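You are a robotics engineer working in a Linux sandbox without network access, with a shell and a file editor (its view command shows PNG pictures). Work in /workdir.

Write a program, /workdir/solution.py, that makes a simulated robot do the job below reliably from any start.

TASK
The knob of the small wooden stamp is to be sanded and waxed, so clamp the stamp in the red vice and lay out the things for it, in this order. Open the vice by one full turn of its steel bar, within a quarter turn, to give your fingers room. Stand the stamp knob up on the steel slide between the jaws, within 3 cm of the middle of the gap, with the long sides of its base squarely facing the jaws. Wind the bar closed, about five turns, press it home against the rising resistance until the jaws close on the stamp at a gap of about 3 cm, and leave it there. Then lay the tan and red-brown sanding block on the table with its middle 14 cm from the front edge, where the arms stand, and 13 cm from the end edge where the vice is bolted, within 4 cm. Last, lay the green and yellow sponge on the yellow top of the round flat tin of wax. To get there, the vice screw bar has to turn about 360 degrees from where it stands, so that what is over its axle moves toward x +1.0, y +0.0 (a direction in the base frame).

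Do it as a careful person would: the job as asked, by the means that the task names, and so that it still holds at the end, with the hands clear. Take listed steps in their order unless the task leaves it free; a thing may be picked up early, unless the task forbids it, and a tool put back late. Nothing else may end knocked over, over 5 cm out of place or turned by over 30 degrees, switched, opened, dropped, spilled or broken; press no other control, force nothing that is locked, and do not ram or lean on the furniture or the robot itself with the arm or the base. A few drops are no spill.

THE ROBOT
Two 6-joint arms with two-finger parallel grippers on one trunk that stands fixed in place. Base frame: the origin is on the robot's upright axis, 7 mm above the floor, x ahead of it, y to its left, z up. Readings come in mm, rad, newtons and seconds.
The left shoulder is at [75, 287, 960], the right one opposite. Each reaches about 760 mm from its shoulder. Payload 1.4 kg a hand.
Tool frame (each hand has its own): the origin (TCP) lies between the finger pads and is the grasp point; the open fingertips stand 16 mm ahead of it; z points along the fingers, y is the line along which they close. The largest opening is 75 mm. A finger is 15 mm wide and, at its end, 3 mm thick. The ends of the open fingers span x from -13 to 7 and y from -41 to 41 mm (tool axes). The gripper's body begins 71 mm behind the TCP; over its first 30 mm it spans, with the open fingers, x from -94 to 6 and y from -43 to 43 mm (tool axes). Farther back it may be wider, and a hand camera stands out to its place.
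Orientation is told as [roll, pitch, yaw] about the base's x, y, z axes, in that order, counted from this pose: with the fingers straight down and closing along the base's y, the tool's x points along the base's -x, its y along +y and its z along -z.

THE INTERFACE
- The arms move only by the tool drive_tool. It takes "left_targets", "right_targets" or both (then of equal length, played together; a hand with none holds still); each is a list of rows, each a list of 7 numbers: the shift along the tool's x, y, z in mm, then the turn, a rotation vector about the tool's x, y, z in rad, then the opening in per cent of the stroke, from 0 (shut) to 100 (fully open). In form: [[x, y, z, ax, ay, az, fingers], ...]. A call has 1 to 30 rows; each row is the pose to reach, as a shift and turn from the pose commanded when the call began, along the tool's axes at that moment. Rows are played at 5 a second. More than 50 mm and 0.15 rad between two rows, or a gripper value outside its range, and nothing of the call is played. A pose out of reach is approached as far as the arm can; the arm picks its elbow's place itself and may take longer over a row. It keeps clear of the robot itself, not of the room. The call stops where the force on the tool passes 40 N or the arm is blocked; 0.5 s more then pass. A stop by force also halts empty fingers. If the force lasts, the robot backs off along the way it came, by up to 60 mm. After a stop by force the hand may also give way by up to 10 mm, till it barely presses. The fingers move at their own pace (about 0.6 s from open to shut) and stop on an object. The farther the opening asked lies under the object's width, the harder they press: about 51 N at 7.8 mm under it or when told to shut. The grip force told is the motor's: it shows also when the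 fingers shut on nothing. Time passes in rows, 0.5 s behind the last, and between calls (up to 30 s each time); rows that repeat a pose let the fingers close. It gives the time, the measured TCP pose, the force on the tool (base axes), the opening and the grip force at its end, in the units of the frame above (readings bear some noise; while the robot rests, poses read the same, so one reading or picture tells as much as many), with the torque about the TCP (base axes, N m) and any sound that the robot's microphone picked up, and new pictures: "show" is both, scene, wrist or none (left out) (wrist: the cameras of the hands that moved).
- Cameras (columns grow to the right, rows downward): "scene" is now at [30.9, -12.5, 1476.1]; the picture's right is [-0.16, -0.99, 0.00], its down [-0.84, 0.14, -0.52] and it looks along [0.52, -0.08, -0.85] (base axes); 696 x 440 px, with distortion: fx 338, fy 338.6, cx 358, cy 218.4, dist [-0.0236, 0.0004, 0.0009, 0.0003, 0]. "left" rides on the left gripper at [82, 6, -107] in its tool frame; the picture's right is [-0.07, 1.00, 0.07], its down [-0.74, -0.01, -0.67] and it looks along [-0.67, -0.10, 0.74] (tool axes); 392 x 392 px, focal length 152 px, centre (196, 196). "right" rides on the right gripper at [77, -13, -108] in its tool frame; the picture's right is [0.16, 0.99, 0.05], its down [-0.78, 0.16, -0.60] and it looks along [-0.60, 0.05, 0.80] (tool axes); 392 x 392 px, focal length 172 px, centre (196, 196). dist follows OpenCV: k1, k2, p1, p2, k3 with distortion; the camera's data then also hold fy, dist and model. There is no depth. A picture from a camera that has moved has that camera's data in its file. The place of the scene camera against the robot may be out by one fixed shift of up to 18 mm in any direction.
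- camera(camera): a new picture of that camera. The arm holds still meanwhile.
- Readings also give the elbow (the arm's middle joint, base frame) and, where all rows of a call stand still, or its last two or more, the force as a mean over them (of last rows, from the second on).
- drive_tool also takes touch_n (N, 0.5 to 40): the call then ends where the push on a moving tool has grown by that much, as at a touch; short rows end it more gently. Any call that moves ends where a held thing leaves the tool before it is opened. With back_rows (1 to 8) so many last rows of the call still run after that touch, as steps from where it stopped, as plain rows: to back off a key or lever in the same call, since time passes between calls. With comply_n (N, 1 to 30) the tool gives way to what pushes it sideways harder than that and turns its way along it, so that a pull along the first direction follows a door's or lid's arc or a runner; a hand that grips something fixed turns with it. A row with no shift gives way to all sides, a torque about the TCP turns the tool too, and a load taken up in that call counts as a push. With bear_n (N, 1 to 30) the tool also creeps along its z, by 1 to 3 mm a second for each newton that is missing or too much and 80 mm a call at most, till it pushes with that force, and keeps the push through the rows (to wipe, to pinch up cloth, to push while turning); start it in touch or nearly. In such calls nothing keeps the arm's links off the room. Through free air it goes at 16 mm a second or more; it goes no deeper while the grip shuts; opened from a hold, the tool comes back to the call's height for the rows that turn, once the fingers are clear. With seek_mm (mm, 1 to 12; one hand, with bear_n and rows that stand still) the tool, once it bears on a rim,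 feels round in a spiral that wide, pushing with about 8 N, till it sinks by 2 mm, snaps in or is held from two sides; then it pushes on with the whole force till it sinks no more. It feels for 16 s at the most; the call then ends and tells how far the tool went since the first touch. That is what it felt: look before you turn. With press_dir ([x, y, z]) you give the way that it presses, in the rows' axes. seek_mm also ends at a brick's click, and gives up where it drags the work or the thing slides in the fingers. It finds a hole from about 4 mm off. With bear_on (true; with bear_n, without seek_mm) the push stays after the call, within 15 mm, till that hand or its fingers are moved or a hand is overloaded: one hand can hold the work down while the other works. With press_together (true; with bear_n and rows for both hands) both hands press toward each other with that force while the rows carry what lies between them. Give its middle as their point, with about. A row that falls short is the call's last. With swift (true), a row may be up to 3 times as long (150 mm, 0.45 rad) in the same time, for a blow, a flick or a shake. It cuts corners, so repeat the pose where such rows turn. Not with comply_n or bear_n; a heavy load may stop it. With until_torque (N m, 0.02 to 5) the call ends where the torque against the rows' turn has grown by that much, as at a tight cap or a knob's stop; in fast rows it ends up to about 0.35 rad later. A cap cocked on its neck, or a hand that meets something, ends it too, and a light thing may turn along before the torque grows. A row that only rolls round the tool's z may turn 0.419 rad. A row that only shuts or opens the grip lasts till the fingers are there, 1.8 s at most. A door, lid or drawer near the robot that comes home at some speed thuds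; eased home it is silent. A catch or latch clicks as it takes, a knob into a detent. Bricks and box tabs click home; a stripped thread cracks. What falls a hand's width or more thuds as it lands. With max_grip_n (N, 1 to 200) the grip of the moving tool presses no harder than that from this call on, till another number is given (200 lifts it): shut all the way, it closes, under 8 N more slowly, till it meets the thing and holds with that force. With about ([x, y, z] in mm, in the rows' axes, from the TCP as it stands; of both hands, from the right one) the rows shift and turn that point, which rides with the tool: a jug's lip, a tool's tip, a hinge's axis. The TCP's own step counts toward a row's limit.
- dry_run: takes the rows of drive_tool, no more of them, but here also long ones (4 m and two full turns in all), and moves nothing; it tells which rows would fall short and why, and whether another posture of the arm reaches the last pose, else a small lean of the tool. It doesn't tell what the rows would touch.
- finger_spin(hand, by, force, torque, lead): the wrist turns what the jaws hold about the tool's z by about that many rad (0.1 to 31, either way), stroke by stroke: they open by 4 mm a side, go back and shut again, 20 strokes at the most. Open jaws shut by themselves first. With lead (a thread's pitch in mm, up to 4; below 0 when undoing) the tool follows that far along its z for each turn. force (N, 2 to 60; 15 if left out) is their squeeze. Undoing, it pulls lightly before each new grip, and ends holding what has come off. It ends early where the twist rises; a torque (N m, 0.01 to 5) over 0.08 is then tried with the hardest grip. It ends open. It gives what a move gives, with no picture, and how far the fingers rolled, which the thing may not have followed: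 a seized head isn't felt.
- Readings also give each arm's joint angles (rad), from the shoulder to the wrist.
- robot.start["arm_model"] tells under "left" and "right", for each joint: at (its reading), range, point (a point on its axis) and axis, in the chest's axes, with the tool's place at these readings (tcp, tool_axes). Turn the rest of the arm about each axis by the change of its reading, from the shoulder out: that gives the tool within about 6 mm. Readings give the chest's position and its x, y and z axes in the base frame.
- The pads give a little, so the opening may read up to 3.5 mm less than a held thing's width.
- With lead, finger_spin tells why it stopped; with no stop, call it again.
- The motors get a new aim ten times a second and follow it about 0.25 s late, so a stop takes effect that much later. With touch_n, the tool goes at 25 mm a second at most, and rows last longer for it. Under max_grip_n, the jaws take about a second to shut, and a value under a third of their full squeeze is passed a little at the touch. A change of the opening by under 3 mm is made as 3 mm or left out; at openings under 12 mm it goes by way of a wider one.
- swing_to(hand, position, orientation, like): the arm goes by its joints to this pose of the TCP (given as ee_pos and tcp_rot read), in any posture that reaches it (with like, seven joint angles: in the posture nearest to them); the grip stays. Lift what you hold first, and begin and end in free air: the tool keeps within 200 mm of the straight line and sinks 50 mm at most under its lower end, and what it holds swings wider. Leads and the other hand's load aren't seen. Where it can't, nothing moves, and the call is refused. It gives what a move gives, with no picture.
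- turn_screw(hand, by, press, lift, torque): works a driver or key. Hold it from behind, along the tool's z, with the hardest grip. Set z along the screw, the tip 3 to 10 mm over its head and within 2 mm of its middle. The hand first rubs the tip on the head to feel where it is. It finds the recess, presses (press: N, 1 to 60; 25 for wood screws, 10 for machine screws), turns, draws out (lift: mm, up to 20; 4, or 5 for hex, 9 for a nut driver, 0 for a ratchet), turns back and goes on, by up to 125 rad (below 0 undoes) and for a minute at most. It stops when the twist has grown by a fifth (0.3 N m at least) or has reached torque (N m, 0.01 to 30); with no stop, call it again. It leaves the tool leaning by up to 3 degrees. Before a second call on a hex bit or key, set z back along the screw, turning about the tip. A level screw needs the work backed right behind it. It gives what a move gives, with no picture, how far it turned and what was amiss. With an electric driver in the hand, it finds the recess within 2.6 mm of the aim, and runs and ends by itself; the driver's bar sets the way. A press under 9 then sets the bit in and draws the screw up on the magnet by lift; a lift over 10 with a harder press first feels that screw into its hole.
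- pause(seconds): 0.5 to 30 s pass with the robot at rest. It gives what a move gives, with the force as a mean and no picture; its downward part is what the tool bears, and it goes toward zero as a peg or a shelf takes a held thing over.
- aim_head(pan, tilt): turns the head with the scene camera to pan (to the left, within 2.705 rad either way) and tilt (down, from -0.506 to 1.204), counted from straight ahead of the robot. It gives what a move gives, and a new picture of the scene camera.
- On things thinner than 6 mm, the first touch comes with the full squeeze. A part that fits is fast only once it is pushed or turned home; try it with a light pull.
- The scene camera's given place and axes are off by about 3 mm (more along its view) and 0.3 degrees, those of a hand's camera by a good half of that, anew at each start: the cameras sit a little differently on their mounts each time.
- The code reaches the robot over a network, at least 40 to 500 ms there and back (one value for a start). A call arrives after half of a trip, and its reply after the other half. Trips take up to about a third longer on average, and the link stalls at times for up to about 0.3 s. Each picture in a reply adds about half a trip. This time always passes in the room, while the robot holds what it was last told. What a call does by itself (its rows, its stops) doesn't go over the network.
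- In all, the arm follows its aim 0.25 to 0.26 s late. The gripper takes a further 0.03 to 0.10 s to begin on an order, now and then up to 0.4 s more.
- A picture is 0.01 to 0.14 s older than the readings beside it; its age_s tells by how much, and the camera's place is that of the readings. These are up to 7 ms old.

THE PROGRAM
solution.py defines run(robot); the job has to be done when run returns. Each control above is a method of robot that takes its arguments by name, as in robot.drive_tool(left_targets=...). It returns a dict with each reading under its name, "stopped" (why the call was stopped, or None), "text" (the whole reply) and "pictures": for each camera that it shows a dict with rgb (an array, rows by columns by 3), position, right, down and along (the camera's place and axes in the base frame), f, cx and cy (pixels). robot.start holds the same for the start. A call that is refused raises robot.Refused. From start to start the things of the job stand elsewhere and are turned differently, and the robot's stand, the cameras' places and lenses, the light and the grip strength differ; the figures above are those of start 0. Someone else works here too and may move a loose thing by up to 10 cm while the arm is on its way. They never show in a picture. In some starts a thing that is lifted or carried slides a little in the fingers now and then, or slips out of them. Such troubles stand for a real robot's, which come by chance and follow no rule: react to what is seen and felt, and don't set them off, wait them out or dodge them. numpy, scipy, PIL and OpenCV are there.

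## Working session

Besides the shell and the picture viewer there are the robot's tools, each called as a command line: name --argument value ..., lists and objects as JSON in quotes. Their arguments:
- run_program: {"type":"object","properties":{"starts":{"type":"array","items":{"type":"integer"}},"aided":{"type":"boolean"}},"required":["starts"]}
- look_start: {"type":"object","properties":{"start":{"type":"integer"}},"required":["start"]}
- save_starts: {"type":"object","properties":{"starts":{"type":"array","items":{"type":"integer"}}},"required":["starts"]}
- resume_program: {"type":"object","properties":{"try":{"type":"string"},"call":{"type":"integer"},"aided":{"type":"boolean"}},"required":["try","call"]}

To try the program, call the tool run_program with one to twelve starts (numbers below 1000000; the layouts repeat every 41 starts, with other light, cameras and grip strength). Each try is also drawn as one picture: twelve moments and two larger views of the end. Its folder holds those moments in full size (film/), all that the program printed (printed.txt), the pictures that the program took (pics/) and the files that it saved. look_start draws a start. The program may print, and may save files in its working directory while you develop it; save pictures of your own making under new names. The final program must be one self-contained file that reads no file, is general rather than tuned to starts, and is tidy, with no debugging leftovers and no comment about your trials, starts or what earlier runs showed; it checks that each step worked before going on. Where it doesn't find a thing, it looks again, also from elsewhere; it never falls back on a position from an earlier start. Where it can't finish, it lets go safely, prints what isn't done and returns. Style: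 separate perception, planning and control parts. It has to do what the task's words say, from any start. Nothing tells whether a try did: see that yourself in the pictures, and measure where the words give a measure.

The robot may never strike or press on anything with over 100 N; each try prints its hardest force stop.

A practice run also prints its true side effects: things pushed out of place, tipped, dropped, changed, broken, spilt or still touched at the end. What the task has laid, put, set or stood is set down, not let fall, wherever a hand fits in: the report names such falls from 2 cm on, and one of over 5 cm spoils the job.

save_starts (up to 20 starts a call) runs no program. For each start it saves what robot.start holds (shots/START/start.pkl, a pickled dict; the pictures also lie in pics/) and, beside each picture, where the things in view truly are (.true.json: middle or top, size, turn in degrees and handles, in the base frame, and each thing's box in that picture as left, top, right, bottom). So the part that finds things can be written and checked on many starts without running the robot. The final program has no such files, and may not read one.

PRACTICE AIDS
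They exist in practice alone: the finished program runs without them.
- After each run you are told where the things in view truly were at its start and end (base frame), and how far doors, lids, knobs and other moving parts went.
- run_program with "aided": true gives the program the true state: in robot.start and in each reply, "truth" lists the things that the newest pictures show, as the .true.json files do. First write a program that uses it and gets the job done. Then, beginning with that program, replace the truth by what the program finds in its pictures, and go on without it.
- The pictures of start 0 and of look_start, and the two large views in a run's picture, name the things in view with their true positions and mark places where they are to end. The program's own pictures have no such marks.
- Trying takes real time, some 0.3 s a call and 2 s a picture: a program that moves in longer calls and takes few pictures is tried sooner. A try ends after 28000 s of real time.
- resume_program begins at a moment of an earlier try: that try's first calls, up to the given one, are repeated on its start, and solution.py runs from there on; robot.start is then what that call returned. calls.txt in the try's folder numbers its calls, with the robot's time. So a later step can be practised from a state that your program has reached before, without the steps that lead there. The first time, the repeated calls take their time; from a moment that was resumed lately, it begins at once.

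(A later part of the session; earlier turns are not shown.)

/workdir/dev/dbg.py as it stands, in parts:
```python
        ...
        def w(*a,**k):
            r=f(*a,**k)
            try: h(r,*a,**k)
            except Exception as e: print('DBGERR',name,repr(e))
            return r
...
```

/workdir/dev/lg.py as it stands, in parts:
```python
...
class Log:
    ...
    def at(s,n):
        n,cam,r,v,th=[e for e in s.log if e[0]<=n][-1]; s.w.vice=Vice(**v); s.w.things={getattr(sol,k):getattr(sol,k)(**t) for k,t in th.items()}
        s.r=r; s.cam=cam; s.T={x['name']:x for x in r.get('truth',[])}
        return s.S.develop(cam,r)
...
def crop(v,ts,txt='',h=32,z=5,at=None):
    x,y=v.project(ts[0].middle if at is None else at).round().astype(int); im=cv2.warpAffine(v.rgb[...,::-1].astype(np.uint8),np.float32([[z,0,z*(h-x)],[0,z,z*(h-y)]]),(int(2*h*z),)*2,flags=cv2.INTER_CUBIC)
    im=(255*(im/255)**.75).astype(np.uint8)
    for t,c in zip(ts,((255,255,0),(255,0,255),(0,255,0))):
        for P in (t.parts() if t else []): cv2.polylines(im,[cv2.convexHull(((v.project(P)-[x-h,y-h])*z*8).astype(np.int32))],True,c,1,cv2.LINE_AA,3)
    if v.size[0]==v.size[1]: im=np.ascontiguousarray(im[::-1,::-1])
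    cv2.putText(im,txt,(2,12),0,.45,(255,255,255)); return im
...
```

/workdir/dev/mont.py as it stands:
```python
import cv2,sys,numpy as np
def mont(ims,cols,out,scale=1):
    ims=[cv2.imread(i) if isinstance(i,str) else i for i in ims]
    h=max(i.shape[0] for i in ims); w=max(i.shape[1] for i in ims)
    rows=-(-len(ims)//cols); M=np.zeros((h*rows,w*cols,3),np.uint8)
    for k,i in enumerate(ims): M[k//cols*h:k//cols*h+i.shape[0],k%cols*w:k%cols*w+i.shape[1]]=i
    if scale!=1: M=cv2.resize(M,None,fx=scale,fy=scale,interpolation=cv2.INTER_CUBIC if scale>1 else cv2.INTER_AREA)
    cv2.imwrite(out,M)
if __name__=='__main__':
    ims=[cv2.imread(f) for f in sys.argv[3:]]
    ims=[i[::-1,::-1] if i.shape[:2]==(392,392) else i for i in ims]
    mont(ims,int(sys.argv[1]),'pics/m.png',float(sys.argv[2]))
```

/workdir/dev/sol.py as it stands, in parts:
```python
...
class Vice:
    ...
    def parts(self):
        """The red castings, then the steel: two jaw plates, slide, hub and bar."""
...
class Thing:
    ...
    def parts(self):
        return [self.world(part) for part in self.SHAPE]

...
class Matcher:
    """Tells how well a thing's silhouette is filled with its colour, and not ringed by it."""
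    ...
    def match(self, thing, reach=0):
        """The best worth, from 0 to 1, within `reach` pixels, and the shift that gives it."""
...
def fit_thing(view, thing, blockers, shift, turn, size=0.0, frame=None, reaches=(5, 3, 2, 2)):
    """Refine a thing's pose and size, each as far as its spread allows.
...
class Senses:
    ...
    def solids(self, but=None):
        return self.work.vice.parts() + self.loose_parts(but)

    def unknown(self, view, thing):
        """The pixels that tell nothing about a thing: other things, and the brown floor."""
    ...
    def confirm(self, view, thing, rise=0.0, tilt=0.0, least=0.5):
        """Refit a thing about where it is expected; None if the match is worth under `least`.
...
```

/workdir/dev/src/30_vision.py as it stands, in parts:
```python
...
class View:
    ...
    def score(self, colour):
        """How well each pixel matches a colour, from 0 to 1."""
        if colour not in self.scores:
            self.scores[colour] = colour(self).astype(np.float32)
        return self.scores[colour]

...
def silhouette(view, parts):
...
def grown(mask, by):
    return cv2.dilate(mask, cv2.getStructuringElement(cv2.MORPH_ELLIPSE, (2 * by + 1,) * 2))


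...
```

```bash
cd /workdir && cat dev/src/70_arm.py dev/src/72_winder.py dev/src/74_mover.py dev/src/80_job.py
```

```text
# ======================================================================================
# Control: one arm
# ======================================================================================

class Link:
    """The robot, and the newest of all that it has replied."""

    def __init__(self, robot):
        self.robot, self.reply = robot, robot.start

    def call(self, control, **arguments):
        self.reply = {**self.reply, **getattr(self.robot, control)(**arguments)}
        return self.reply


class Arm:
    """Drives a soft arm: keeps track of what it was told, and corrects by what it reads."""

    STIFFNESS = np.array([80, 80, 80, 10, 10, 10]) * 1e3    # N mm / rad
    SHOULDER_LAG = 0.014        # how far friction holds the shoulder behind its aim

    def __init__(self, link, side):
        self.link, self.side = link, side
        self.model, self.motors = Kinematics(side), Kinematics(side)
        self.opening = STROKE
        self.aim = self.q

    @property
    def q(self):
        return self.model.angles(self.link.reply)

    @property
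    def pose(self):
        return self.model.pose(self.q)

    @property
    def width(self):
        return self.link.reply[self.side + "_gripper_width"]

    def resync(self, q):
        """Command a near posture outright, as rows count from a command that can't be read."""
        p, R = self.motors.pose(q)
        turn = Rotation.from_matrix(R @ FINGERS_DOWN).as_euler("xyz")
        self.aim = q
        with suppress(self.link.robot.Refused):
            self.link.call("swing_to", hand=self.side, position=p.tolist(),
                           orientation=turn.tolist(),
                           like=list(self.link.reply[self.side + "_joint angles"]))

    def play(self, postures, step=35.0, **options):
        """Pass through postures, `step` mm a row. False if the robot stopped short."""
        path, last = [], self.aim
        for q in postures:
            q = np.clip(q, self.model.LOW + 0.01, self.model.HIGH - 0.01)
            fine = [self.motors.pose(x) for x in np.linspace(last, q, 6)]
            rows = 5 * max(max(norm(b[0] - a[0]) / step, norm(rotvec(a[1].T @ b[1])) / 0.125)
                           for a, b in zip(fine, fine[1:]))
            path += list(np.linspace(last, q, int(rows) + 2)[1:])
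            last = q
        while path:
            (p0, R0), leg, path = self.motors.pose(self.aim), path[:30], path[30:]
            rows = [np.r_[(p - p0) @ R0, rotvec(R0.T @ R), 100 * self.opening / STROKE].tolist()
                    for p, R in map(self.motors.pose, leg)]
            reply = self.link.call("drive_tool", **{self.side + "_targets": rows}, **options)
            short = re.search(r"as far as the arm can: rows? (\d+)", reply["text"])
            if reply["stopped"] or short:
                self.resync(self.q if reply["stopped"] else [self.aim, *leg][int(short[1]) - 1])
                return False
            self.aim = leg[-1]
        return True

    def grip(self, opening, force=200.0):
        self.opening = float(np.clip(opening, 0, STROKE))
        self.play([self.aim] * 5, max_grip_n=force)

    def travel(self, goal, space):
        """Take the empty hand to a posture by a free way."""
        for _ in range(3):
            if self.play(plan_route(self.model, self.aim, goal, space, hand_balls(self.opening))):
                return
            if np.abs(self.aim - goal).max() < 0.15:
                return
            self.play([shifted(self.model, self.aim, 50 * UP)], step=15)
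        raise Failure(f"the {self.side} arm is held up on its way")

    def nudge(self, goal, step=12.0):
        """Aim past a near posture by as much as the arm will trail its aim."""
        lead = np.clip(self.aim - self.q, -0.04, 0.04)
        if abs(goal[1] - self.q[1]) > 0.003:
            sense = np.sign(goal[1] - self.q[1])
            lead[1] = sense * max(sense * lead[1], self.SHOULDER_LAG)
        return self.play([goal + lead], step)

    def trim(self, goal):
        """Take out a small error of the tool's pose, sparing the shoulder, which sticks."""
        p1, R1 = self.model.pose(goal)

        def error(q):
            p, R = self.model.pose(q)
            return np.r_[p - p1, 60 * rotvec(R @ R1.T)]

        J = np.array([(error(self.q + d) - error(self.q)) * 1e4 for d in np.eye(6) * 1e-4])
        damping = np.diag([20, 600, 80, 20, 20, 10]) ** 2
        self.play([self.aim - np.linalg.solve(J @ J.T + damping, J @ error(self.q))], step=12)

    def settle(self, goal, tolerance=2.0, tries=3):
        """Come to a near posture by short steps. Returns how far the tool is left from it."""
        def miss(q):
            return norm(self.pose[0] - self.model.pose(q)[0])

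        if miss(goal) > 4 or np.abs(goal - self.q)[3:].max() > 0.04:
            for q in np.linspace(self.q, goal, int(miss(goal) / 20) + 2)[1:]:
                self.nudge(q)
        for _ in range(tries):
            if not tolerance < miss(goal) < 15:
                break
            self.trim(goal)
        return miss(goal)

    def give(self, q):
        """How far each joint yields to a newton at the fingertips, along each axis."""
        def tip(x):
            p, R = self.model.pose(x)
            return p + R @ FINGERTIP

        levers = np.array([(tip(q + d) - tip(q)) * 1e4 for d in np.eye(6) * 1e-4])
        return levers / self.STIFFNESS[:, None]

    def push(self):
        """The force of the fingertips, reckoned from how far the arm trails its aim."""
        return np.linalg.lstsq(self.give(self.q), self.aim - self.q, rcond=None)[0]

    def bear(self, postures, force):
        """Pass through postures in which the fingertips touch, pushing with a force."""
        return self.play([q + self.give(q) @ force for q in postures], step=10)
# ======================================================================================
# Control: winding the vice
# ======================================================================================

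class Winder:
    """Turns the bar stroke by stroke, and checks each stroke with the hand's camera."""

    OPEN, CLOSE = 1, -1
    PRESS, JAM = 5.0, 12.0      # N over the running force: on the stamp, and elsewhere

    def __init__(self, arm, senses, work):
        self.arm, self.senses, self.work, self.vice = arm, senses, work, work.vice
        self.crank = Crank(arm.model, work.vice)
        self.forces = [3.0] * 5
        self.home = False       # whether the jaws have been pressed onto the stamp

    def wind(self, sense, turn):
        """Turn the bar by an angle, or until it is home. Returns how far it went."""
        arm, crank = self.arm, self.crank
        arm.grip(0)
        start = crank.posture(crank.stroke(sense, turn)[1], crank.CLEAR)
        arm.travel(shifted(arm.model, start, 50 * UP - 20 * self.vice.axes[:, 1]),
                   obstacles(self.work))
        arm.play([start])
        self.senses.look_anchored(arm.side)
        turned, misses = 0.0, 0
        while turn - turned > 20 * DEG and not self.home:
            went, resisted = self.stroke(sense, turn - turned)
            turned += went
            self.home = resisted and sense == self.CLOSE and self.vice.gap < Stamp.NOMINAL[1]
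            misses += resisted or went < 10 * DEG
            if misses > 5 and not self.home:
                raise Failure("the bar doesn't follow the fingers")
        return turned

    def stroke(self, sense, turn):
        """One stroke. Returns how far the bar went, and whether it ended by resisting."""
        arm, crank, vice = self.arm, self.crank, self.vice
        spoke, first, last = crank.stroke(sense, turn)
        arc = np.linspace(crank.place(arm.q)[0], first, 5)[1:]
        arm.play([crank.posture(angle, crank.CLEAR) for angle in arc])
        arm.settle(crank.posture(first, crank.CLEAR), 4)
        arm.settle(crank.posture(first, crank.DEPTH), 4, 1)
        near_stamp = sense == self.CLOSE and vice.gap < Stamp.NOMINAL[1] + 1
        resisted = self.push_round(sense, last, self.PRESS if near_stamp else self.JAM)
        expected = max(0.0, sense * (crank.pushed_to(arm.q, sense) - spoke))
        behind = np.clip(crank.place(arm.q)[0] - sense * 12 * DEG, -crank.farthest, crank.farthest)
        arm.play([crank.posture(behind, depth) for depth in (crank.DEPTH, crank.CLEAR)], step=20)
        vice.turn_bar(sense * expected)
        went = self.see_turn(sense, expected)
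        vice.turn_bar(sense * (went - expected))
        return went, resisted

    def push_round(self, sense, last, limit):
        """Follow the circle up to an angle. Returns whether the bar resisted before that.

        The fingers hardly slide on the bar, so only the push round the circle may build up.
        """
        arm, crank, vice = self.arm, self.crank, self.vice
        for _ in range(45):
            (angle, radius, _), spoke = crank.place(arm.q), crank.pushed_to(arm.q, sense)
            axes = np.array([vice.spoke(spoke + sense * math.pi / 2), vice.spoke(spoke),
                             vice.axes[:, 1]])
            force = axes @ arm.push()
            self.forces.append(force[0])
            extra = self.forces[-2:] - np.median(self.forces)
            left = sense * (last - angle)
            if extra.min() > limit:
                return True
            if left < 3 * DEG:
                break
            excess = (force - np.clip(force, (-1, -1, -1), (30, 1, 2))) @ axes
            lead = arm.aim - arm.q - arm.give(arm.q) @ excess
            ahead = angle + sense * min(left + 2 * DEG, (18 if extra[-1] < 3 else 9) * DEG)
            if not arm.play([crank.posture(ahead, crank.DEPTH, radius) + lead], step=12):
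                break
        return False

    def bar_views(self):
        arm = self.arm
        yield self.senses.look_anchored(arm.side, trust=0.4)
        yield self.senses.look("scene")
        arm.play([shifted(arm.model, arm.aim, 20 * UP - 80 * self.vice.axes[:, 1])])
        yield self.senses.look(arm.side)

    def see_turn(self, sense, expected):
        """How far the bar has turned: as the fingers' way tells, unless the pictures deny it."""
        views = []
        for view in self.bar_views():
            views.append(view)
            angle, clarity = find_bar(views, self.vice)
            short = wrap(sense * (self.vice.bar - angle), math.pi)
            if abs(short) < 20 * DEG:
                return expected
        went = expected - short % math.pi
        return went if clarity > 1.3 and went > -12 * DEG else expected
# ======================================================================================
# Control: moving the loose things
# ======================================================================================

class Mover:
    """Takes, carries, sets down and drags things. Each method tells whether it got through."""

    SQUEEZE = {Stamp: 35.0, Block: 30.0, Sponge: 5.0}     # N
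    OVERRUN = {Stamp: 8, Block: 8, Sponge: 0}       # how far past its goal it may be lowered

    def __init__(self, arms, senses, work):
        self.arms, self.senses, self.work = arms, senses, work
        self.held = None        # arm, grasp, and the thing as it lay

    def close_in(self, arm, thing, touch):
        """Come to hover over a thing, placing it by the hand's camera on the way.

        `touch(thing)` gives the posture in which the hand is to meet it. Returns the thing
        as last seen, or None if it isn't where it was.
        """
        q = touch(thing)
        vantage = shifted(arm.model, q, 45 * UP - 50 * arm.model.pose(q)[1][:, 2])
        arm.travel(vantage, obstacles(self.work))
        thing = self.senses.confirm(self.senses.look_anchored(arm.side), thing, rise=3)
        if thing is None:
            return None
        arm.settle(shifted(arm.model, touch(thing), 40 * UP), 3)
        return self.senses.confirm(self.senses.look_anchored(arm.side), thing, rise=2)

    def withdraw(self, arm, height=50):
        arm.settle(shifted(arm.model, arm.q, height * UP), 10, 2)

    def take(self, transfer, thing):
        arm, grasp, kind = self.arms[transfer.arm.side], transfer.grasp, type(thing)

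        def touch(seen):
            return arm.model.solve(*grasp.tool(seen))[0]

        arm.grip(approach_opening(grasp))
        thing = self.close_in(arm, thing, touch)
        if thing is None:
            return False
        self.work.things[kind] = thing
        arm.settle(shifted(arm.model, touch(thing), 32 * UP), 1.2, 5)
        if arm.settle(touch(thing)) < 7:
            self.held = arm, Grasp.between(thing, *arm.pose, grasp.width), thing
            arm.grip(0, self.SQUEEZE[kind])
            if self.holding():
                arm.play([shifted(arm.model, arm.q, 45 * UP)], step=10)
                return self.holding()
            arm.grip(approach_opening(grasp))
        self.withdraw(arm)
        return False

    def holding(self):
        """Is the thing still in the hand? Fingers that are closing may come to rest first."""
        arm, grasp, thing = self.held
        before = 0.78 * grasp.width
        while arm.width < before:
            before = arm.width - 1
            arm.grip(0, self.SQUEEZE[type(thing)])
        if arm.width < 8:
            self.held = None
        return self.held is not None

    def check_hold(self):
        """See how the held thing sits in the fingers."""
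        if not self.holding():
            return False
        arm, grasp, thing = self.held
        view = self.senses.look_anchored(arm.side, grasp.carried(thing, *arm.pose))
        seen = self.senses.see_held(view, grasp.carried(thing, *arm.pose), arm.pose)
        if seen:
            self.held = arm, Grasp.between(seen, *arm.pose, grasp.width), thing
        return True

    def posture_for(self, goal, shift=(0, 0, 0)):
        arm, grasp, _ = self.held
        return shifted(arm.model, arm.model.solve(*grasp.tool(goal))[0], np.array(shift))

    def carry(self, goal):
        """Bring the held thing to hover over a goal."""
        arm, grasp, thing = self.held
        q = self.posture_for(goal, way_down(self.work.vice, goal)[0])
        space = obstacles(self.work, type(thing))
        for _ in range(2):
            arrived = arm.play(plan_route(arm.model, arm.aim, q, space, grasp.balls(thing)), 22)
            if not self.holding():
                return False
            if arrived or np.abs(arm.aim - q).max() < 0.15:
                arm.settle(q, 5, 2)
                return self.check_hold()
        raise Failure(f"the {arm.side} arm is held up with the {thing.NAME}")

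    def set_down(self, goal):
        """Lower the held thing from over its goal until it touches, and let it go."""
        arm, grasp, thing = self.held
        way = way_down(self.work.vice, goal)
        for shift in way[1:]:
            arm.settle(self.posture_for(goal, shift), 1.5 if shift is way[-1] else 5)
        if not self.holding():
            return False
        lead, goal_z, overrun = arm.aim - arm.q, grasp.tool(goal)[0][2], self.OVERRUN[type(thing)]
        for height in np.arange(way[-1][2] - 6, -overrun - 16, -4):
            before = arm.pose[0][2]
            arm.play([self.posture_for(goal, height * UP) + lead], step=8)
            above = arm.pose[0][2] - goal_z
            touches = height < 0 and above - height > 5 and before - arm.pose[0][2] < 1.5
            if touches or above < -overrun:
                break
        arm.play([(arm.aim + arm.q + lead) / 2])
        arm.grip(release_opening(grasp))
        self.work.things[type(thing)] = grasp.carried(thing, *arm.pose)
        self.held = None
        self.withdraw(arm)
        return True

    def put_back(self):
        """Set the held thing down where it was taken from, or close by."""
        arm, grasp, thing = self.held
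        space = obstacles(self.work, type(thing))
        spot = np.r_[thing.middle[:2], self.work.vice.table_z]
        release = plan_release(arm.model, grasp, goals_around(thing, spot, (20, 40), space), space)
        goal = release.goal if release else thing
        return self.carry(goal) and self.set_down(goal)

    def tin_gone(self, goal):
        """Was this goal on the tin, and is the tin no longer under it?"""
        arm, grasp, thing = self.held
        tin, covers = self.work.things.get(Tin), grasp.carried(thing, *arm.pose).parts()
        return tin is not None and apart(tin.p, goal.middle) < 20 and any(
            self.senses.gone(self.senses.look(camera), tin, covers)
            for camera in (arm.side, "scene"))

    def move(self, transfer, thing, goals):
        """Take a thing to its goal, or, if it slides in the fingers, to the best of `goals`."""
        if not (self.take(transfer, thing) and self.carry(transfer.goal)):
            return False
        _, grasp, _ = self.held
        if not grasp.is_like(transfer.grasp):
            transfer = plan_release(transfer.arm, grasp, goals, obstacles(self.work, type(thing)))
            if transfer and not self.carry(transfer.goal):
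                return False
        if transfer is None or self.tin_gone(transfer.goal):
            self.put_back()
            return False
        return self.set_down(transfer.goal)

    def drag(self, model, postures, end, thing):
        """Slide a thing along under the shut fingers."""
        arm = self.arms[model.side]
        arm.grip(0)

        def over(seen, q):
            p, R = model.pose(q)
            return model.solve(p + seen.top - thing.top, R)[0]

        seen = self.close_in(arm, thing, lambda seen: over(seen, postures[0]))
        if seen is None:
            return False
        postures = [over(seen, q) for q in postures]
        arm.settle(shifted(model, postures[0], 12 * UP), 3)
        arm.bear(postures[:1], -6 * UP)
        arm.bear(postures[1:], 4.5 * unit(end.p - thing.p) - 6 * UP)
        arm.play([arm.q], step=20)
        self.work.things[type(thing)] = replace(end, size=seen.size)
        self.withdraw(arm)
        return True
# ======================================================================================
# The job
# ======================================================================================

class Job:
    """The steps of the job. Each checks its result, and raises Failure if it can't get there."""

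    BLOCK_SPOT = (140, 130)     # from the table's front edge and from its end edge

    def __init__(self, robot):
        self.link, self.work = Link(robot), Workplace()
        self.arms = {side: Arm(self.link, side) for side in ("right", "left")}
        self.senses = Senses(self.link, {s: arm.model for s, arm in self.arms.items()}, self.work)
        self.scout = Scout(self.arms, self.senses, self.work)
        self.mover = Mover(self.arms, self.senses, self.work)
        self.models, self.winder = [], None

    def get_ready(self):
        """Find the vice and all else, and calibrate the arms."""
        scout = self.scout
        scout.clear_view()
        scout.locate_vice()
        scout.locate_table()
        arms = scout.calibrate_arms()
        self.senses.survey(scout.overview(), scout.loose)
        self.models = [arm.model for arm in arms]
        nearest = min(arms, key=lambda arm: apart(arm.model.mount, self.work.vice.hub))
        self.winder = Winder(nearest, self.senses, self.work)

    def bring(self, kind, goals, arrived):
        """Take a thing to one of `goals(thing)`, as often as it takes until it has `arrived()`.

        A thing that can't be grasped where it lies is dragged nearer first, and one that
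        can't reach a goal in any grasp is first put down in a better place.
        """
        for _ in range(12):
            thing = self.scout.locate(kind)
            options = goals(thing)
            space = obstacles(self.work, kind)
            transfer = plan_transfer(self.models, thing, options, space)
            if transfer:
                self.scout.park(but=self.arms[transfer.arm.side])
                if self.mover.move(transfer, thing, options) and arrived():
                    return
                continue
            self.scout.park()
            transfer = plan_staging(self.models, thing, options, self.work, space)
            if transfer:
                self.mover.move(transfer, thing, [(0, transfer.goal)])
                continue
            drag = plan_drag(self.models, thing, self.work, space)
            if drag is None:
                raise Failure(f"the {kind.NAME} lies out of the hands' reach")
            self.mover.drag(*drag, thing)
        raise Failure(f"the {kind.NAME} doesn't get to its place")

    def open_vice(self):
        turned = self.winder.wind(Winder.OPEN, 2 * math.pi)
        if abs(turned - 2 * math.pi) > 45 * DEG:
            raise Failure(f"the bar went {turned / DEG:.0f} degrees instead of a full turn")

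    def stand_stamp(self):
        self.bring(Stamp, lambda stamp: stamp_goals(stamp, self.work), self.stamp_stands)
        self.scout.loose.remove(Stamp)

    def stamp_stands(self):
        """Look in between the jaws: does the stamp stand there, upright and square?"""
        vice, stamp = self.work.vice, self.work.things[Stamp]
        stamp = replace(stamp, p=vice.world([*vice.local(stamp.p)[:2], vice.SLIDE_TOP]),
                        R=rot(UP * stamp.yaw))
        for view in self.scout.gap_views(self.models):
            seen = self.senses.confirm(view, stamp, rise=2, tilt=0.08, least=0.3)
            if (seen and seen.tilt < 12 * DEG and abs(wrap(seen.yaw - vice.yaw, math.pi)) < 16 * DEG
                    and apart(seen.p, vice.world([0, -vice.gap / 2, 0])) < 27):
                self.work.things[Stamp] = seen
                return True
        return False

    def close_vice(self):
        vice = self.work.vice
        before = vice.gap
        self.scout.park(but=self.winder.arm)
        self.winder.wind(Winder.CLOSE, 2 * math.pi * (vice.gap - 23) / vice.PITCH)
        if not self.winder.home:
            raise Failure("the jaws meet no resistance")
        self.work.things[Stamp].p += vice.axes[:, 1] * (before - vice.gap) * vice.scale
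        if not self.stamp_stands():
            raise Failure("the stamp isn't to be seen upright and square between the jaws")

    def lay_block(self):
        spot = self.work.spot(*self.BLOCK_SPOT)

        def goals(block):
            return goals_around(block, spot, (10, 20), obstacles(self.work, Block))

        self.bring(Block, goals, lambda: apart(self.scout.locate(Block).middle, spot) < 27)

    def lay_sponge(self):
        def tin_by(sponge):
            covered = sponge.middle[2] > self.work.vice.table_z + sponge.size[2] + 2
            return self.work.things[Tin] if covered else self.scout.locate(Tin)

        def goals(sponge):
            return goals_around(sponge, tin_by(sponge).top, (), obstacles(self.work, Sponge))

        def arrived():
            sponge = self.scout.locate(Sponge)
            return apart(sponge.middle, tin_by(sponge).p) < 20

        self.bring(Sponge, goals, arrived)

    def stand_clear(self):
        """Set down what is still held, and take both hands away from the work."""
        if self.mover.held:
            with suppress(Failure, self.link.robot.Refused):
                self.mover.put_back()
        if not self.mover.held:
            with suppress(Failure, self.link.robot.Refused):
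                self.scout.park()


def run(robot):
    job = Job(robot)
    steps = [("finding the work", job.get_ready),
             ("opening the vice", job.open_vice),
             ("standing the stamp in the vice", job.stand_stamp),
             ("closing the vice", job.close_vice),
             ("laying out the sanding block", job.lay_block),
             ("laying the sponge on the tin", job.lay_sponge)]
    try:
        while steps:
            steps[0][1]()
            steps.pop(0)
        print("The job is done.")
    except (Failure, robot.Refused) as trouble:
        print(f"Stopped: {trouble}. Not done: {', '.join(name for name, _ in steps)}.")
    job.stand_clear()
```

```bash
cd /workdir && cat dev/lg.py dev/dbg.py dev/ed.py; ls runs | tail -8; sed -n 100,120p runs/027_start175/calls.txt | cut -c1-160
```

```text
from t13 import *
import sol,pickle,sys,glob
from mont import mont
from t21 import L,draw,Q
class Log:
    def __init__(s,d):
        s.D=D=pickle.load(open(glob.glob(f'runs/{d}/log.pkl')[0],'rb')); s.log=D['log']; s.w=Workplace(None,D['corner'],{},D['clutter'])
        s.S=Senses(L(s.log[0][2]),{k:Kinematics(k) for k in('left','right')},s.w); c=s.S.calibration; c.x=D['x']
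        for k,a in c.arms.items(): a.offset,a.shift=c.errors(k)[:6],c.errors(k)[6:9]
        for e in s.log[2:14]: s.at(e[0])
    def at(s,n):
        n,cam,r,v,th=[e for e in s.log if e[0]<=n][-1]; s.w.vice=Vice(**v); s.w.things={getattr(sol,k):getattr(sol,k)(**t) for k,t in th.items()}
        s.r=r; s.cam=cam; s.T={x['name']:x for x in r.get('truth',[])}
        return s.S.develop(cam,r)
    def tool(s): A=s.S.calibration.arms[s.cam]; return A.pose(A.angles(s.r))
def crop(v,ts,txt='',h=32,z=5,at=None):
    x,y=v.project(ts[0].middle if at is None else at).round().astype(int); im=cv2.warpAffine(v.rgb[...,::-1].astype(np.uint8),np.float32([[z,0,z*(h-x)],[0,z,z*(h-y)]]),(int(2*h*z),)*2,flags=cv2.INTER_CUBIC)
    im=(255*(im/255)**.75).astype(np.uint8)
    for t,c in zip(ts,((255,255,0),(255,0,255),(0,255,0))):
        for P in (t.parts() if t else []): cv2.polylines(im,[cv2.convexHull(((v.project(P)-[x-h,y-h])*z*8).astype(np.int32))],True,c,1,cv2.LINE_AA,3)
    if v.size[0]==v.size[1]: im=np.ascontiguousarray(im[::-1,::-1])
    cv2.putText(im,txt,(2,12),0,.45,(255,255,255)); return im
if __name__=='__main__':
    ims=[]
    for a in sys.argv[2:]:
        if '_' in a: g=Log(a); print([(e[0],e[1][0]) for e in g.log if e[0]>40]) if len(sys.argv)==3 else 0
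        else: v=g.at(int(a)); ims.append(draw(v,[],a)); 
    if ims: mont([i[24:416,152:544] if i.shape[1]>400 else i for i in ims],min(len(ims),4),'pics/m.png',float(sys.argv[1]))
import pickle,time,copy
np.set_printoptions(suppress=True,precision=1,linewidth=200)
LOG=[]; G={'T':{},'n':0}
NAMES={Stamp:'grade stamp',Block:'sanding block',Sponge:'scouring sponge',Tin:'tin of table wax'}
def P(*a): print('#%d'%G['n'],*a)
def after(C,name):
    def deco(h):
        f=getattr(C,name) if C else globals()[name]
        def w(*a,**k):
            r=f(*a,**k)
            try: h(r,*a,**k)
            except Exception as e: print('DBGERR',name,repr(e))
            return r
        if C: setattr(C,name,w)
        else: globals()[name]=w
    return deco
@after(Link,'call')
def _(r,s,c,**k):
    G['n']+=1; G['T'].update({x['name']:x for x in r.get('truth',[])})
    if c=='drive_tool' and (r['stopped'] or 'as far as the arm can' in r['text']): P('STOP',r['stopped'],[l[:150] for l in r['text'].split('\n') if 'as far as' in l])
    snd=[l for l in r['text'].split('\n') if 'sound' in l or 'heard' in l]
    if snd: P(snd)
def tv(t):
    if t is None: return None
    v=G['job'].work.vice; T=G['T'].get(NAMES[type(t)]) if 'truth' in G['job'].link.reply else None
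    o='%s y%.0f t%.0f'%(v.local(t.p).round().astype(int),wrap(t.yaw-v.yaw,np.pi)/DEG,t.tilt/DEG)
    if T: o+=' err%s'%(t.middle-T['centre']-G.get('off',0)).round().astype(int)+(' %.0f t%.0f'%(wrap(t.yaw/DEG-T['yaw'],180),T['tilt']) if 'yaw' in T else '')
    return o
@after(None,'fit_thing')
def _(r,*a,**k): G['q']='q%.2f m%d'%(r[1].quality,r[1].matched)
@after(Senses,'develop')
def _(r,s,cam,rep):
    w=s.work; rep={**rep,'pictures':{cam:rep['pictures'][cam]}}
    LOG.append((G['n'],cam,rep,w.vice and dict(vars(w.vice)),{k.__name__:copy.deepcopy(vars(t)) for k,t in w.things.items()}))
@after(Senses,'find')
def _(r,s,v,K):
    if not r: P('find',K.NAME,None)
@after(Scout,'locate')
def _(r,s,K): P('loc',K.NAME,tv(r))
@after(Senses,'look_anchored')
def _(r,s,side,*a,**k):
    LOG.pop(); d=s.calibration.arms[side].drift
    if norm(d-G.get('d'+side,0))>5: P(' drift',side[0],d.round())
    G['d'+side]=d
@after(Senses,'gone')
def _(r,*a):
    if r: P('GONE')
@after(Mover,'put_back')
def _(r,*a): P('PUTBACK',r)
@after(Senses,'confirm')
def _(r,s,v,t,*a,**k):
    if r is None or 'least' in k or 'truth' in s.link.reply or float(G['q'][1:5])<.6: P(' conf',t.NAME,G['q'],tv(r))
@after(Senses,'see_held')
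def _(r,s,v,t,tool): P(' held',G['q'],tv(r),r and ((r.middle-t.middle)@tool[1],rotvec(r.R@t.R.T)@tool[1]/DEG))
@after(None,'find_bar')
def _(r,*a): G['bar']=r
@after(Winder,'see_turn')
def _(r,s,sense,e):
    now=G['T'].get('vice screw bar',{}).get('now'); n=G.get('nf',0); G['nf']=len(s.forces)
    if abs(e-r)>.1 or max(s.forces[n:])>5 or r<.2: print('[%.0f%+.0f c%.1f F%.0f%s]'%(r/DEG,(e-r)/DEG,G['bar'][1],max(s.forces[n:]),'' if now is None else ' %.0f%+.0f'%(now,wrap(s.vice.bar/DEG-now,180))),end='')
@after(Winder,'wind')
def _(r,s,*a): print(); P('wound %.0f gap %.1f'%(r/DEG,s.vice.gap),'Fmed %.1f'%np.median(s.forces),np.array(s.forces[-6:]))
@after(Mover,'take')
def _(r,s,tr,t): P('TAKE',t.NAME,tr.arm.side,'cost %.1f'%tr.cost,r,'width',s.arms[tr.arm.side].width,'of %.0f'%tr.grasp.width)
@after(Mover,'set_down')
def _(r,s,g): P('SET',g.NAME,r,tv(s.work.things[type(g)]),'off',s.work.things[type(g)].p-g.p)
@after(Mover,'drag')
def _(r,s,m,p,e,t): P('DRAG',m.side,r,'%.0f mm %.0f'%(norm(e.p-t.p),wrap(e.yaw-t.yaw)/DEG),tv(e))
@after(Arm,'settle')
def _(r,s,g,tol=2,n=4):
    if r>tol+1.5: P(' settle %.1f/%.1f'%(r,tol),s.pose[0]-s.model.pose(g)[0])
@after(Job,'__init__')
def _(r,s,robot): G['job']=s
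@after(Job,'get_ready')
def _(r,s):
    v=s.work.vice; T=G['T'].get('vice screw bar'); G['off']=v.hub-T['centre'] if T else 0; P('ready n%d scale %.3f gap %.1f bar %.0f'%(len(s.senses.calibration.records),v.scale,v.gap,v.bar/DEG),s.work.corner,T and v.hub-T['centre'])
@after(Matcher,'match')
def _(r,s,t,reach=0):
    if not reach: G['q']+=' w%.2f'%r[0]
TR=open('trace.txt','w')
import sys
@after(Arm,'play')
def _(r,s,ps,step=35,**k):
    f=sys._getframe(2); who=[]
    while f and len(who)<3:
        if f.f_code.co_name!='w': who.append(f.f_code.co_name)
        f=f.f_back
    v=G['job'].work.vice
    if v: print('#%d'%G['n'],s.side[0],'<'.join(who),(s.pose[0]-v.origin)@v.axes,'aim',(s.model.pose(s.aim)[0]-s.pose[0])@v.axes,'dq',((s.aim-s.q)*1000).round().astype(int),'w',s.width,'F',s.push()@v.axes,'sp %.0f'%s.model.solve(*s.pose)[1],file=TR,flush=True)
_run=run
def run(robot):
    try: _run(robot)
    finally:
        j=G['job']; P('cpu %.0f'%time.process_time()); pickle.dump(dict(log=LOG,x=j.senses.calibration.x,corner=j.work.corner,clutter=j.work.clutter),open('log.pkl','wb'))
def edit(f,*pairs):
    f='/workdir/dev/src/'+f; s=open(f).read()
    for a,b in pairs:
        if isinstance(a,tuple): i=s.index(a[0]); a=s[i:s.index(a[1],i) if a[1] else None]
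        assert s.count(a)==1,(f,a,s.count(a)); s=s.replace(a,b)
    open(f,'w').write(s)
025_start130
025_start135
026_start135
026_start168
027_start168
027_start175
027_start182
027_start200
100 179.7 s swing_to
101 180.9 s aim_head
102 187.9 s drive_tool
103 193.5 s drive_tool
104 193.7 s camera
105 199.7 s drive_tool
106 200.6 s swing_to
107 201.8 s aim_head
108 207.4 s drive_tool
109 212.7 s drive_tool
110 212.9 s camera
111 219.1 s drive_tool
112 220.0 s swing_to
113 221.2 s aim_head
114 228.0 s drive_tool
115 233.3 s drive_tool
116 233.6 s camera
117 235.2 s drive_tool
118 236.4 s drive_tool
119 237.5 s drive_tool
120 237.7 s camera
```

```bash
cd /workdir && cat dev/src/34_find.py && cat > dev/t40.py <<'E'
from lg import *
g=Log('027_start175'); ims=[]
for n in (104,110,116,120):
    v=g.at(n); t=g.w.things[Stamp]; s=g.S.confirm(v,t,rise=3,least=0.1)
    ims.append(crop(v,[t,s],str(n),h=45,z=3))
    u=g.S.unknown(v,t); v.rgb[u>0]*=0.4 if v.rgb.dtype!=np.uint8 else 0
    ims.append(crop(v,[t,s],str(n),h=45,z=3))
mont(ims,4,'pics/m.png',1)
E
python3 dev/t40.py
```

```text
# ======================================================================================
# Perception: the table and the loose things on it
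# ======================================================================================

def tinted(view, low, high, chroma=0.36):
    """Pixels that stand out from the table's colour, with a hue in this range."""
    return (ramp(view.chroma, chroma / 2, chroma) * ramp(view.hue, low - 10, low)
            * ramp(-view.hue, -high - 10, -high))


def wood(view):
    return tinted(view, 38, 66)


def sandpaper(view):
    return tinted(view, 5, 30) * ramp(-view.chroma, -1.05, -0.8)


def cork_or_paper(view):
    return np.minimum(wood(view) + sandpaper(view), 1)


def green(view):
    return tinted(view, 112, 148)


def green_or_foam(view):
    return tinted(view, 66, 148)


def wax_lid(view):
    return tinted(view, 54, 104, 0.24) * ramp(view.light, -0.7, -0.3)


def bare_table(view):
    return ramp(-view.chroma, -0.36, -0.24) * ramp(view.light, -0.9, -0.5)


# The colour by which each kind of thing is told, and how many of its first parts bear it.
MARKINGS = {Stamp: (wood, 3), Block: (cork_or_paper, 1), Sponge: (green_or_foam, 1),
            Tin: (wax_lid, 1)}


def table_grid(vice, us, vs):
    return vice.world(np.stack(np.broadcast_arrays(us[:, None], vs, 0), -1))


def table_colour(view, vice, solids):
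    """The table's colour in a view, and at how many places it was seen."""
    points = table_grid(vice, np.arange(-330, 100, 12), np.arange(10, 450, 12))
    seen = view.sees(points, solids)
    colours = sample(view.smooth, view.project(points))[seen]
    return (np.median(colours, 0) + 1 if seen.any() else np.ones(3)), seen.sum()


def find_table_corner(view, vice):
    """Where the table's front edge (u) and end edge (v) lie in the vice's frame."""
    def edge(points, places):
        seen = view.sees(points, vice.parts())
        px = view.project(points)
        top = sample(view.score(bare_table), px) * np.exp(sample(np.float32(view.light), px))
        both = seen[4:] & seen[:-4]
        rise = ((top[4:] - top[:-4]) * both).sum(1) / (both.sum(1) + 4)
        return places[2 + np.argmax(rise)] if rise.max() > 0.25 else None

    us, vs = np.arange(-520, -200, 2.0), np.arange(-60, 40, 2.0)
    front = edge(table_grid(vice, us, np.arange(15, 450, 8)), us)
    if front is None:
        return None
    end = edge(table_grid(vice, np.arange(front + 15, -100, 6), vs).swapaxes(0, 1), vs)
    return None if end is None else np.array([front, end])


class Matcher:
    """Tells how well a thing's silhouette is filled with its colour, and not ringed by it."""

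    RING = 3

    def __init__(self, view, unknown):
        self.view, self.known = view, (1 - unknown).astype(np.float32)

    def match(self, thing, reach=0):
        """The best worth, from 0 to 1, within `reach` pixels, and the shift that gives it."""
        tint, coloured = MARKINGS[type(thing)]
        mask = silhouette(self.view, thing.parts()[:coloured])
        x, y, w, h = cv2.boundingRect(mask)
        if w == 0:
            return 0.0, np.zeros(2)
        inside = np.pad(mask[y:y + h, x:x + w], self.RING)
        pad = self.RING + reach
        crop = np.float32([[1, 0, pad - x], [0, 1, pad - y]])
        colour, known = [cv2.warpAffine(image, crop, (w + 2 * pad, h + 2 * pad))
                         for image in (self.view.score(tint) * self.known, self.known)]

        def share(area):
            hit, seen = [cv2.matchTemplate(image, np.float32(area), cv2.TM_CCORR)
                         for image in (colour, known)]
            return hit / (0.85 * seen + 0.15 * area.sum())

        worth = share(inside) - share(grown(inside, self.RING) - inside)
        _, best, _, place = cv2.minMaxLoc(worth)
        return best, np.array(place, float) - reach

    def slide(self, thing, reach):
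        """The thing, slid by up to `reach` mm to where it matches best, and the worth there."""
        pixels = reach * self.view.f[0] / norm(thing.middle - self.view.p)
        worth, shift = self.match(thing, int(min(pixels, 60)))
        middle = self.view.at_height(self.view.project(thing.middle) + shift, thing.middle[2])
        return worth, replace(thing, p=thing.p + middle - thing.middle)


def fit_thing(view, thing, blockers, shift, turn, size=0.0, frame=None, reaches=(5, 3, 2, 2)):
    """Refine a thing's pose and size, each as far as its spread allows.

    Shift and turn are told in `frame`, a point and axes, or else at the thing's middle.
    """
    pivot, axes = frame or (thing.middle, np.eye(3))

    def changed(x):
        R = rot(axes @ x[3:6])
        return replace(thing, p=pivot + R @ (thing.p - pivot) + axes @ x[:3], R=R @ thing.R,
                       size=thing.size * (1 + x[6:]))

    colour, coloured = MARKINGS[type(thing)]
    fit = fit_shape(view, lambda x: changed(x).parts(), coloured, colour, np.zeros(9),
                    np.r_[shift, turn, size, size, size] + 1e-4, reaches, blockers, bleed=0.4)
    return changed(fit.x), fit


def buried(thing, solids):
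    """How deep the core of a thing's first part would lie within other solids."""
    part = thing.parts()[0]
    core = 0.65 * part + 0.35 * part.mean(0)
    return -min((core @ planes[:, :3].T + planes[:, 3]).max(1).min()
                for planes in (ConvexHull(solid).equations for solid in solids))


def search(view, thing, vice, zone, blockers, unknown):
    """Search a zone of a picture for a thing that rests on the table, on any of its faces.

    Returns it as found, or None.
    """
    floor = vice.table_z
    kind, matcher = type(thing), Matcher(view, unknown)
    telltale = sandpaper if kind is Block else MARKINGS[kind][0]
    mark = view.score(telltale) * matcher.known * zone
    blobs = cv2.GaussianBlur(mark, (0, 0), 5) - 0.8 * cv2.GaussianBlur(mark, (0, 0), 25)
    peaks = np.argwhere((blobs == cv2.dilate(blobs, np.ones((21, 21)))) & (blobs > 0.12))
    spots = [np.r_[view.at_height(peak[::-1], floor + thing.size[2] / 2)[:2], floor]
             for peak in sorted(peaks, key=lambda peak: -blobs[tuple(peak)])[:10]]
    best, best_worth = None, 0.55
    for doubt, posture in [(0, np.eye(3))] + [(0.08, turn) for turn in kind.TOPPLED]:
        turns = [rot(UP * yaw) @ posture for yaw in np.arange(0, 360 if doubt else 180, 15) * DEG]
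        guesses = [max((matcher.slide(thing.resting(spot, R), 38) for R in turns),
                       key=lambda guess: guess[0]) for spot in spots]
        for _, guess in sorted(guesses, key=lambda guess: -guess[0])[:2]:
            found, fit = fit_thing(view, guess, blockers, (10, 10, 0), (0, 0, 0.3),
                                   kind.SIZE_SPREAD)
            worth = (matcher.match(found)[0] + fit.quality) / 2 - doubt
            worth -= 0.2 * ramp(buried(found, vice.parts()), 0, 5)
            if worth > best_worth and fit.matched > 15:
                best, best_worth = found, worth
    return best


def find_clutter(view, work, known):
    """Boxes over all else that lies near the work: low over small things, high over large."""
    cell = 12.0
    us = np.arange(work.corner[0] + 2 * cell, 330, cell)
    vs = np.arange(work.corner[1] + 2 * cell, 720, cell)
    points = table_grid(work.vice, us, vs)
    rest, dark = 1 - grown(silhouette(view, known), 5), view.light < -0.7
    strange = cv2.morphologyEx(rest * (view.chroma > np.where(dark, 0.18, 0.3)), cv2.MORPH_OPEN,
                               np.ones((4, 4), np.uint8))
    strange |= grown(strange, 9) * dark * rest
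    taken = view.sees(points) & (sample(strange, view.project(points)) > 0)
    _, labels, stats, _ = cv2.connectedComponentsWithStats(np.uint8(taken))
    boxes = []
    for u, row in zip(us, labels):
        for first, last in np.flatnonzero(np.diff(np.r_[0, row > 0, 0])).reshape(-1, 2):
            large = stats[row[first], cv2.CC_STAT_AREA] * cell ** 2 > 25000
            boxes.append([(u - cell / 2, u + cell / 2),
                          (vs[first] - cell / 2, vs[last - 1] + cell / 2),
                          (0, 150 if large else 40)])
    return boxes
```

View /workdir/pics/m.png

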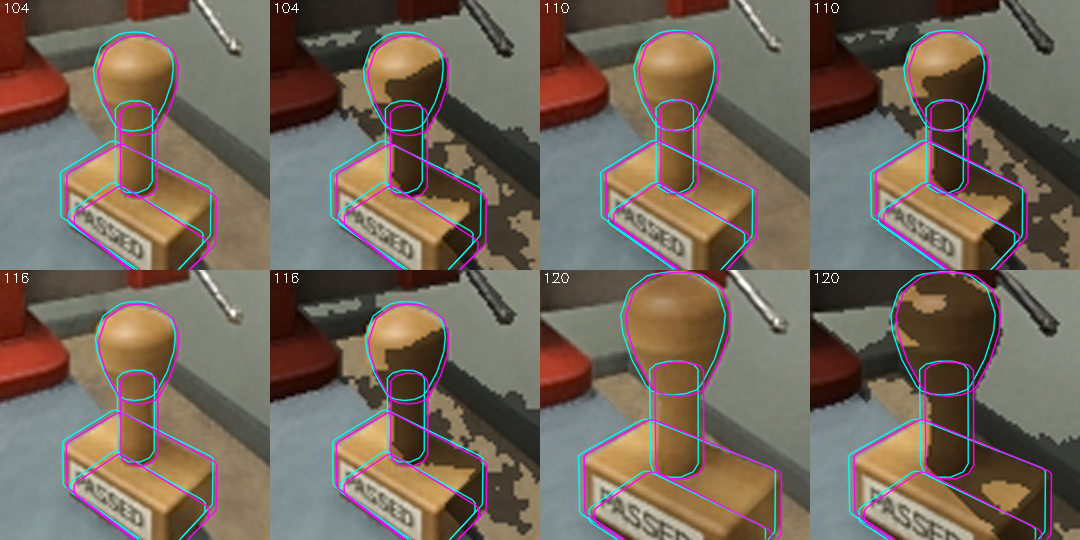

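```bash
cd /workdir && cat > dev/t40.py <<'E'
from lg import *
g=Log('027_start175'); ims=[]
for n in (104,110,116,120):
    v=g.at(n); t=g.w.things[Stamp]; s=g.S.confirm(v,t,rise=3,least=0.1)
    f,fit=fit_thing(v,s,g.S.solids(t),(6,6,2),(0,0,.2),0.02,reaches=(6,4,3,2))
    u=g.S.unknown(v,t); w0=Matcher(v,u).match(s)[0]
    light=v.light.copy(); out=[]
    for d in (0.15,0.3,0.5,5):
        v.light=light-d; u=g.S.unknown(v,t); v.light=light; out.append(Matcher(v,u).match(s)[0])
    m=silhouette(v,s.parts()[:3]); ring=(grown(m,6)-grown(m,2))>0
    fl=ring&(v.score(wood)>.5)
    print(n,fit.quality,w0,np.round(out,2),'stamp chroma',np.percentile(v.chroma[m>0],[10,50,90]).round(2),'floor',np.percentile(v.chroma[fl],[10,50,90]).round(2),np.percentile(v.light[fl],[10,50,90]).round(2))
E
sed -i 's/^from lg import \*/from lg import *\nnp.set_printoptions(precision=2)/' dev/t40.py; python3 dev/t40.py; sed -n 95,204p dev/src/30_vision.py
```

```text
104 0.49 0.45645934857959025 [0.65 0.62 0.58 0.57] stamp chroma [0.27 0.77 0.94] floor [0.38 0.43 0.44] [-0.43 -0.3  -0.23]
110 0.4954954954954955 0.47506136371226126 [0.71 0.68 0.64 0.64] stamp chroma [0.28 0.78 0.95] floor [0.38 0.43 0.45] [-0.42 -0.3  -0.23]
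116 0.5277777777777778 0.4837672298535174 [0.7  0.67 0.63 0.63] stamp chroma [0.27 0.76 0.92] floor [0.38 0.42 0.44] [-0.39 -0.3  -0.23]
120 0.549618320610687 0.5517130179000461 [0.6  0.59 0.58 0.58] stamp chroma [0.25 0.79 0.91] floor [0.32 0.42 0.45] [-0.85 -0.36 -0.24]
    mask = np.zeros(view.rgb.shape[:2], np.uint8)
    for part in parts:
        if ((part - view.p) @ view.R[:, 2]).max() > 5:
            px = np.clip(view.project(part), -2000, 2000) * 8
            cv2.fillConvexPoly(mask, cv2.convexHull(px.astype(np.int32)), 1, shift=3)
    return mask


def grown(mask, by):
    return cv2.dilate(mask, cv2.getStructuringElement(cv2.MORPH_ELLIPSE, (2 * by + 1,) * 2))


def outline(view, parts, coloured, blockers):
    """Points where the first `coloured` parts border on anything else in a view.

    Returns them as weights on the parts' corners, with their outward picture normals.
    """
    corners = np.vstack(parts)
    px = view.project(corners)
    weights, normals, start = [], [], 0
    for part in parts:
        own = px[start:start + len(part)].astype(np.float32)
        hull = start + cv2.convexHull(own, returnPoints=False).ravel()
        start += len(part)
        for a, b in zip(hull, np.roll(hull, -1)):
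            dx, dy = px[b] - px[a]
            length = math.hypot(dx, dy)
            n = min(int(length / 2.5 + 0.7), 50)
            for t in (np.arange(n) + 0.5) / max(n, 1):
                weights.append(np.zeros(len(corners)))
                weights[-1][[a, b]] = 1 - t, t
                normals.append([dy / length, -dx / length])
    weights, normals = np.reshape(weights, (-1, len(corners))), np.reshape(normals, (-1, 2))
    points = weights @ corners
    probes = view.project(points) + np.array([-1.5, -0.05, 0.05, 1.5])[:, None, None] * normals
    hits = first_hit(view.p, view.rays(probes.reshape(-1, 2)), [*parts, *blockers])
    deep, inner, outer, beyond = ((hits >= 0) & (hits < coloured)).reshape(4, -1)
    keep = (deep == inner) & (outer == beyond) & (inner != outer) & view.frames(points)
    return weights[keep], (normals * np.where(inner, 1, -1)[:, None])[keep]


def find_edges(view, colour, pixels, normals, reach):
    """Where the colour ends along each normal, and whether it does so clearly."""
    steps = np.arange(-reach - 2, reach + 2.01, 0.5)
    line = sample(view.score(colour), pixels[:, None] + steps[:, None] * normals[:, None])
    total = np.cumsum(np.pad(line, ((0, 0), (1, 0))), 1)
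    i = np.arange(4, len(steps) - 4)
    fall = (total[:, i] - total[:, i - 4] - total[:, i + 5] + total[:, i + 1]) / 4
    best = np.argmax(fall * (1 - 0.4 * (steps[i] / reach) ** 2), 1)
    at = steps[i][best]
    for _ in range(2):
        across = (at[:, None] + np.linspace(-2, 2, 21))[..., None] * normals[:, None]
        rgb = sample(view.rgb, pixels[:, None] + across)
        rgb -= rgb[:, -3:].mean(1, keepdims=True)
        step = rgb[:, :3].mean(1, keepdims=True)
        inside = np.clip((rgb * step).sum(2) / ((step * step).sum(2) + 1e-6), 0, 1)
        at = at + np.clip((inside.mean(1) - 0.5) * 4.2, -0.8, 0.8)
    return pixels + at[:, None] * normals, fall[np.arange(len(best)), best] > 0.3


@dataclass
class Fit:
    x: np.ndarray
    covariance: np.ndarray = None
    matched: int = 0        # outline points that lie on an edge of the colour
    quality: float = 0.0    # their share of the visible outline


def fit_shape(view, shape, coloured, colour, start, spread, reaches, blockers=(), bleed=1e-3):
    """Adjust the parameters of `shape(x)` until its outline follows the colour's edges.

    `spread` tells how far each may be from its start, and `bleed` by how many pixels
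    the colour may reach over the outline all round.
    """
    start, spread = np.r_[start, 0.0], np.r_[spread, bleed]
    x = start
    for reach in reaches:
        parts = shape(x[:-1])
        weights, normals = outline(view, parts, coloured, [*view.blockers, *blockers])
        if len(weights) < 8:
            return Fit(x[:-1])
        pixels = view.project(weights @ np.vstack(parts))
        edges, clear = find_edges(view, colour, pixels, normals, reach)

        def misfit(y):
            off = view.project(weights @ np.vstack(shape(y[:-1]))) - edges
            return (off * normals).sum(1)[clear] + y[-1]

        for _ in range(4):
            off = misfit(x)
            J = np.stack([(misfit(x + d) - off) * 1e3 for d in np.diag(spread) * 1e-3], 1)
            trust = 1 / (1 + (off / (reach / 3)) ** 2)
            normal = J.T * trust @ J + np.eye(len(x))
            x = x - spread * np.linalg.solve(normal, J.T @ (trust * off) + (x - start) / spread)
    matched = int((np.abs(misfit(x)) < 1.0).sum())
    covariance = np.linalg.inv(normal) * np.outer(spread, spread)
    return Fit(x[:-1], covariance[:-1, :-1], matched, matched / len(weights))


def best_shift(view, parts, colour, reach):
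    """The picture shift that best lays the parts over the colour, and the overlap's worth."""
    mask = silhouette(view, parts)
    x, y, w, h = cv2.boundingRect(mask)
    if w == 0:
        return np.zeros(2), 0.0
    gain = (view.score(colour) - 0.4) * (1 - silhouette(view, view.blockers))
    window = np.pad(gain, reach)[y:y + h + 2 * reach, x:x + w + 2 * reach]
    worth = cv2.matchTemplate(window, mask[y:y + h, x:x + w].astype(np.float32), cv2.TM_CCORR)
    _, best, _, place = cv2.minMaxLoc(worth)
    return np.array(place, float) - reach, best
```

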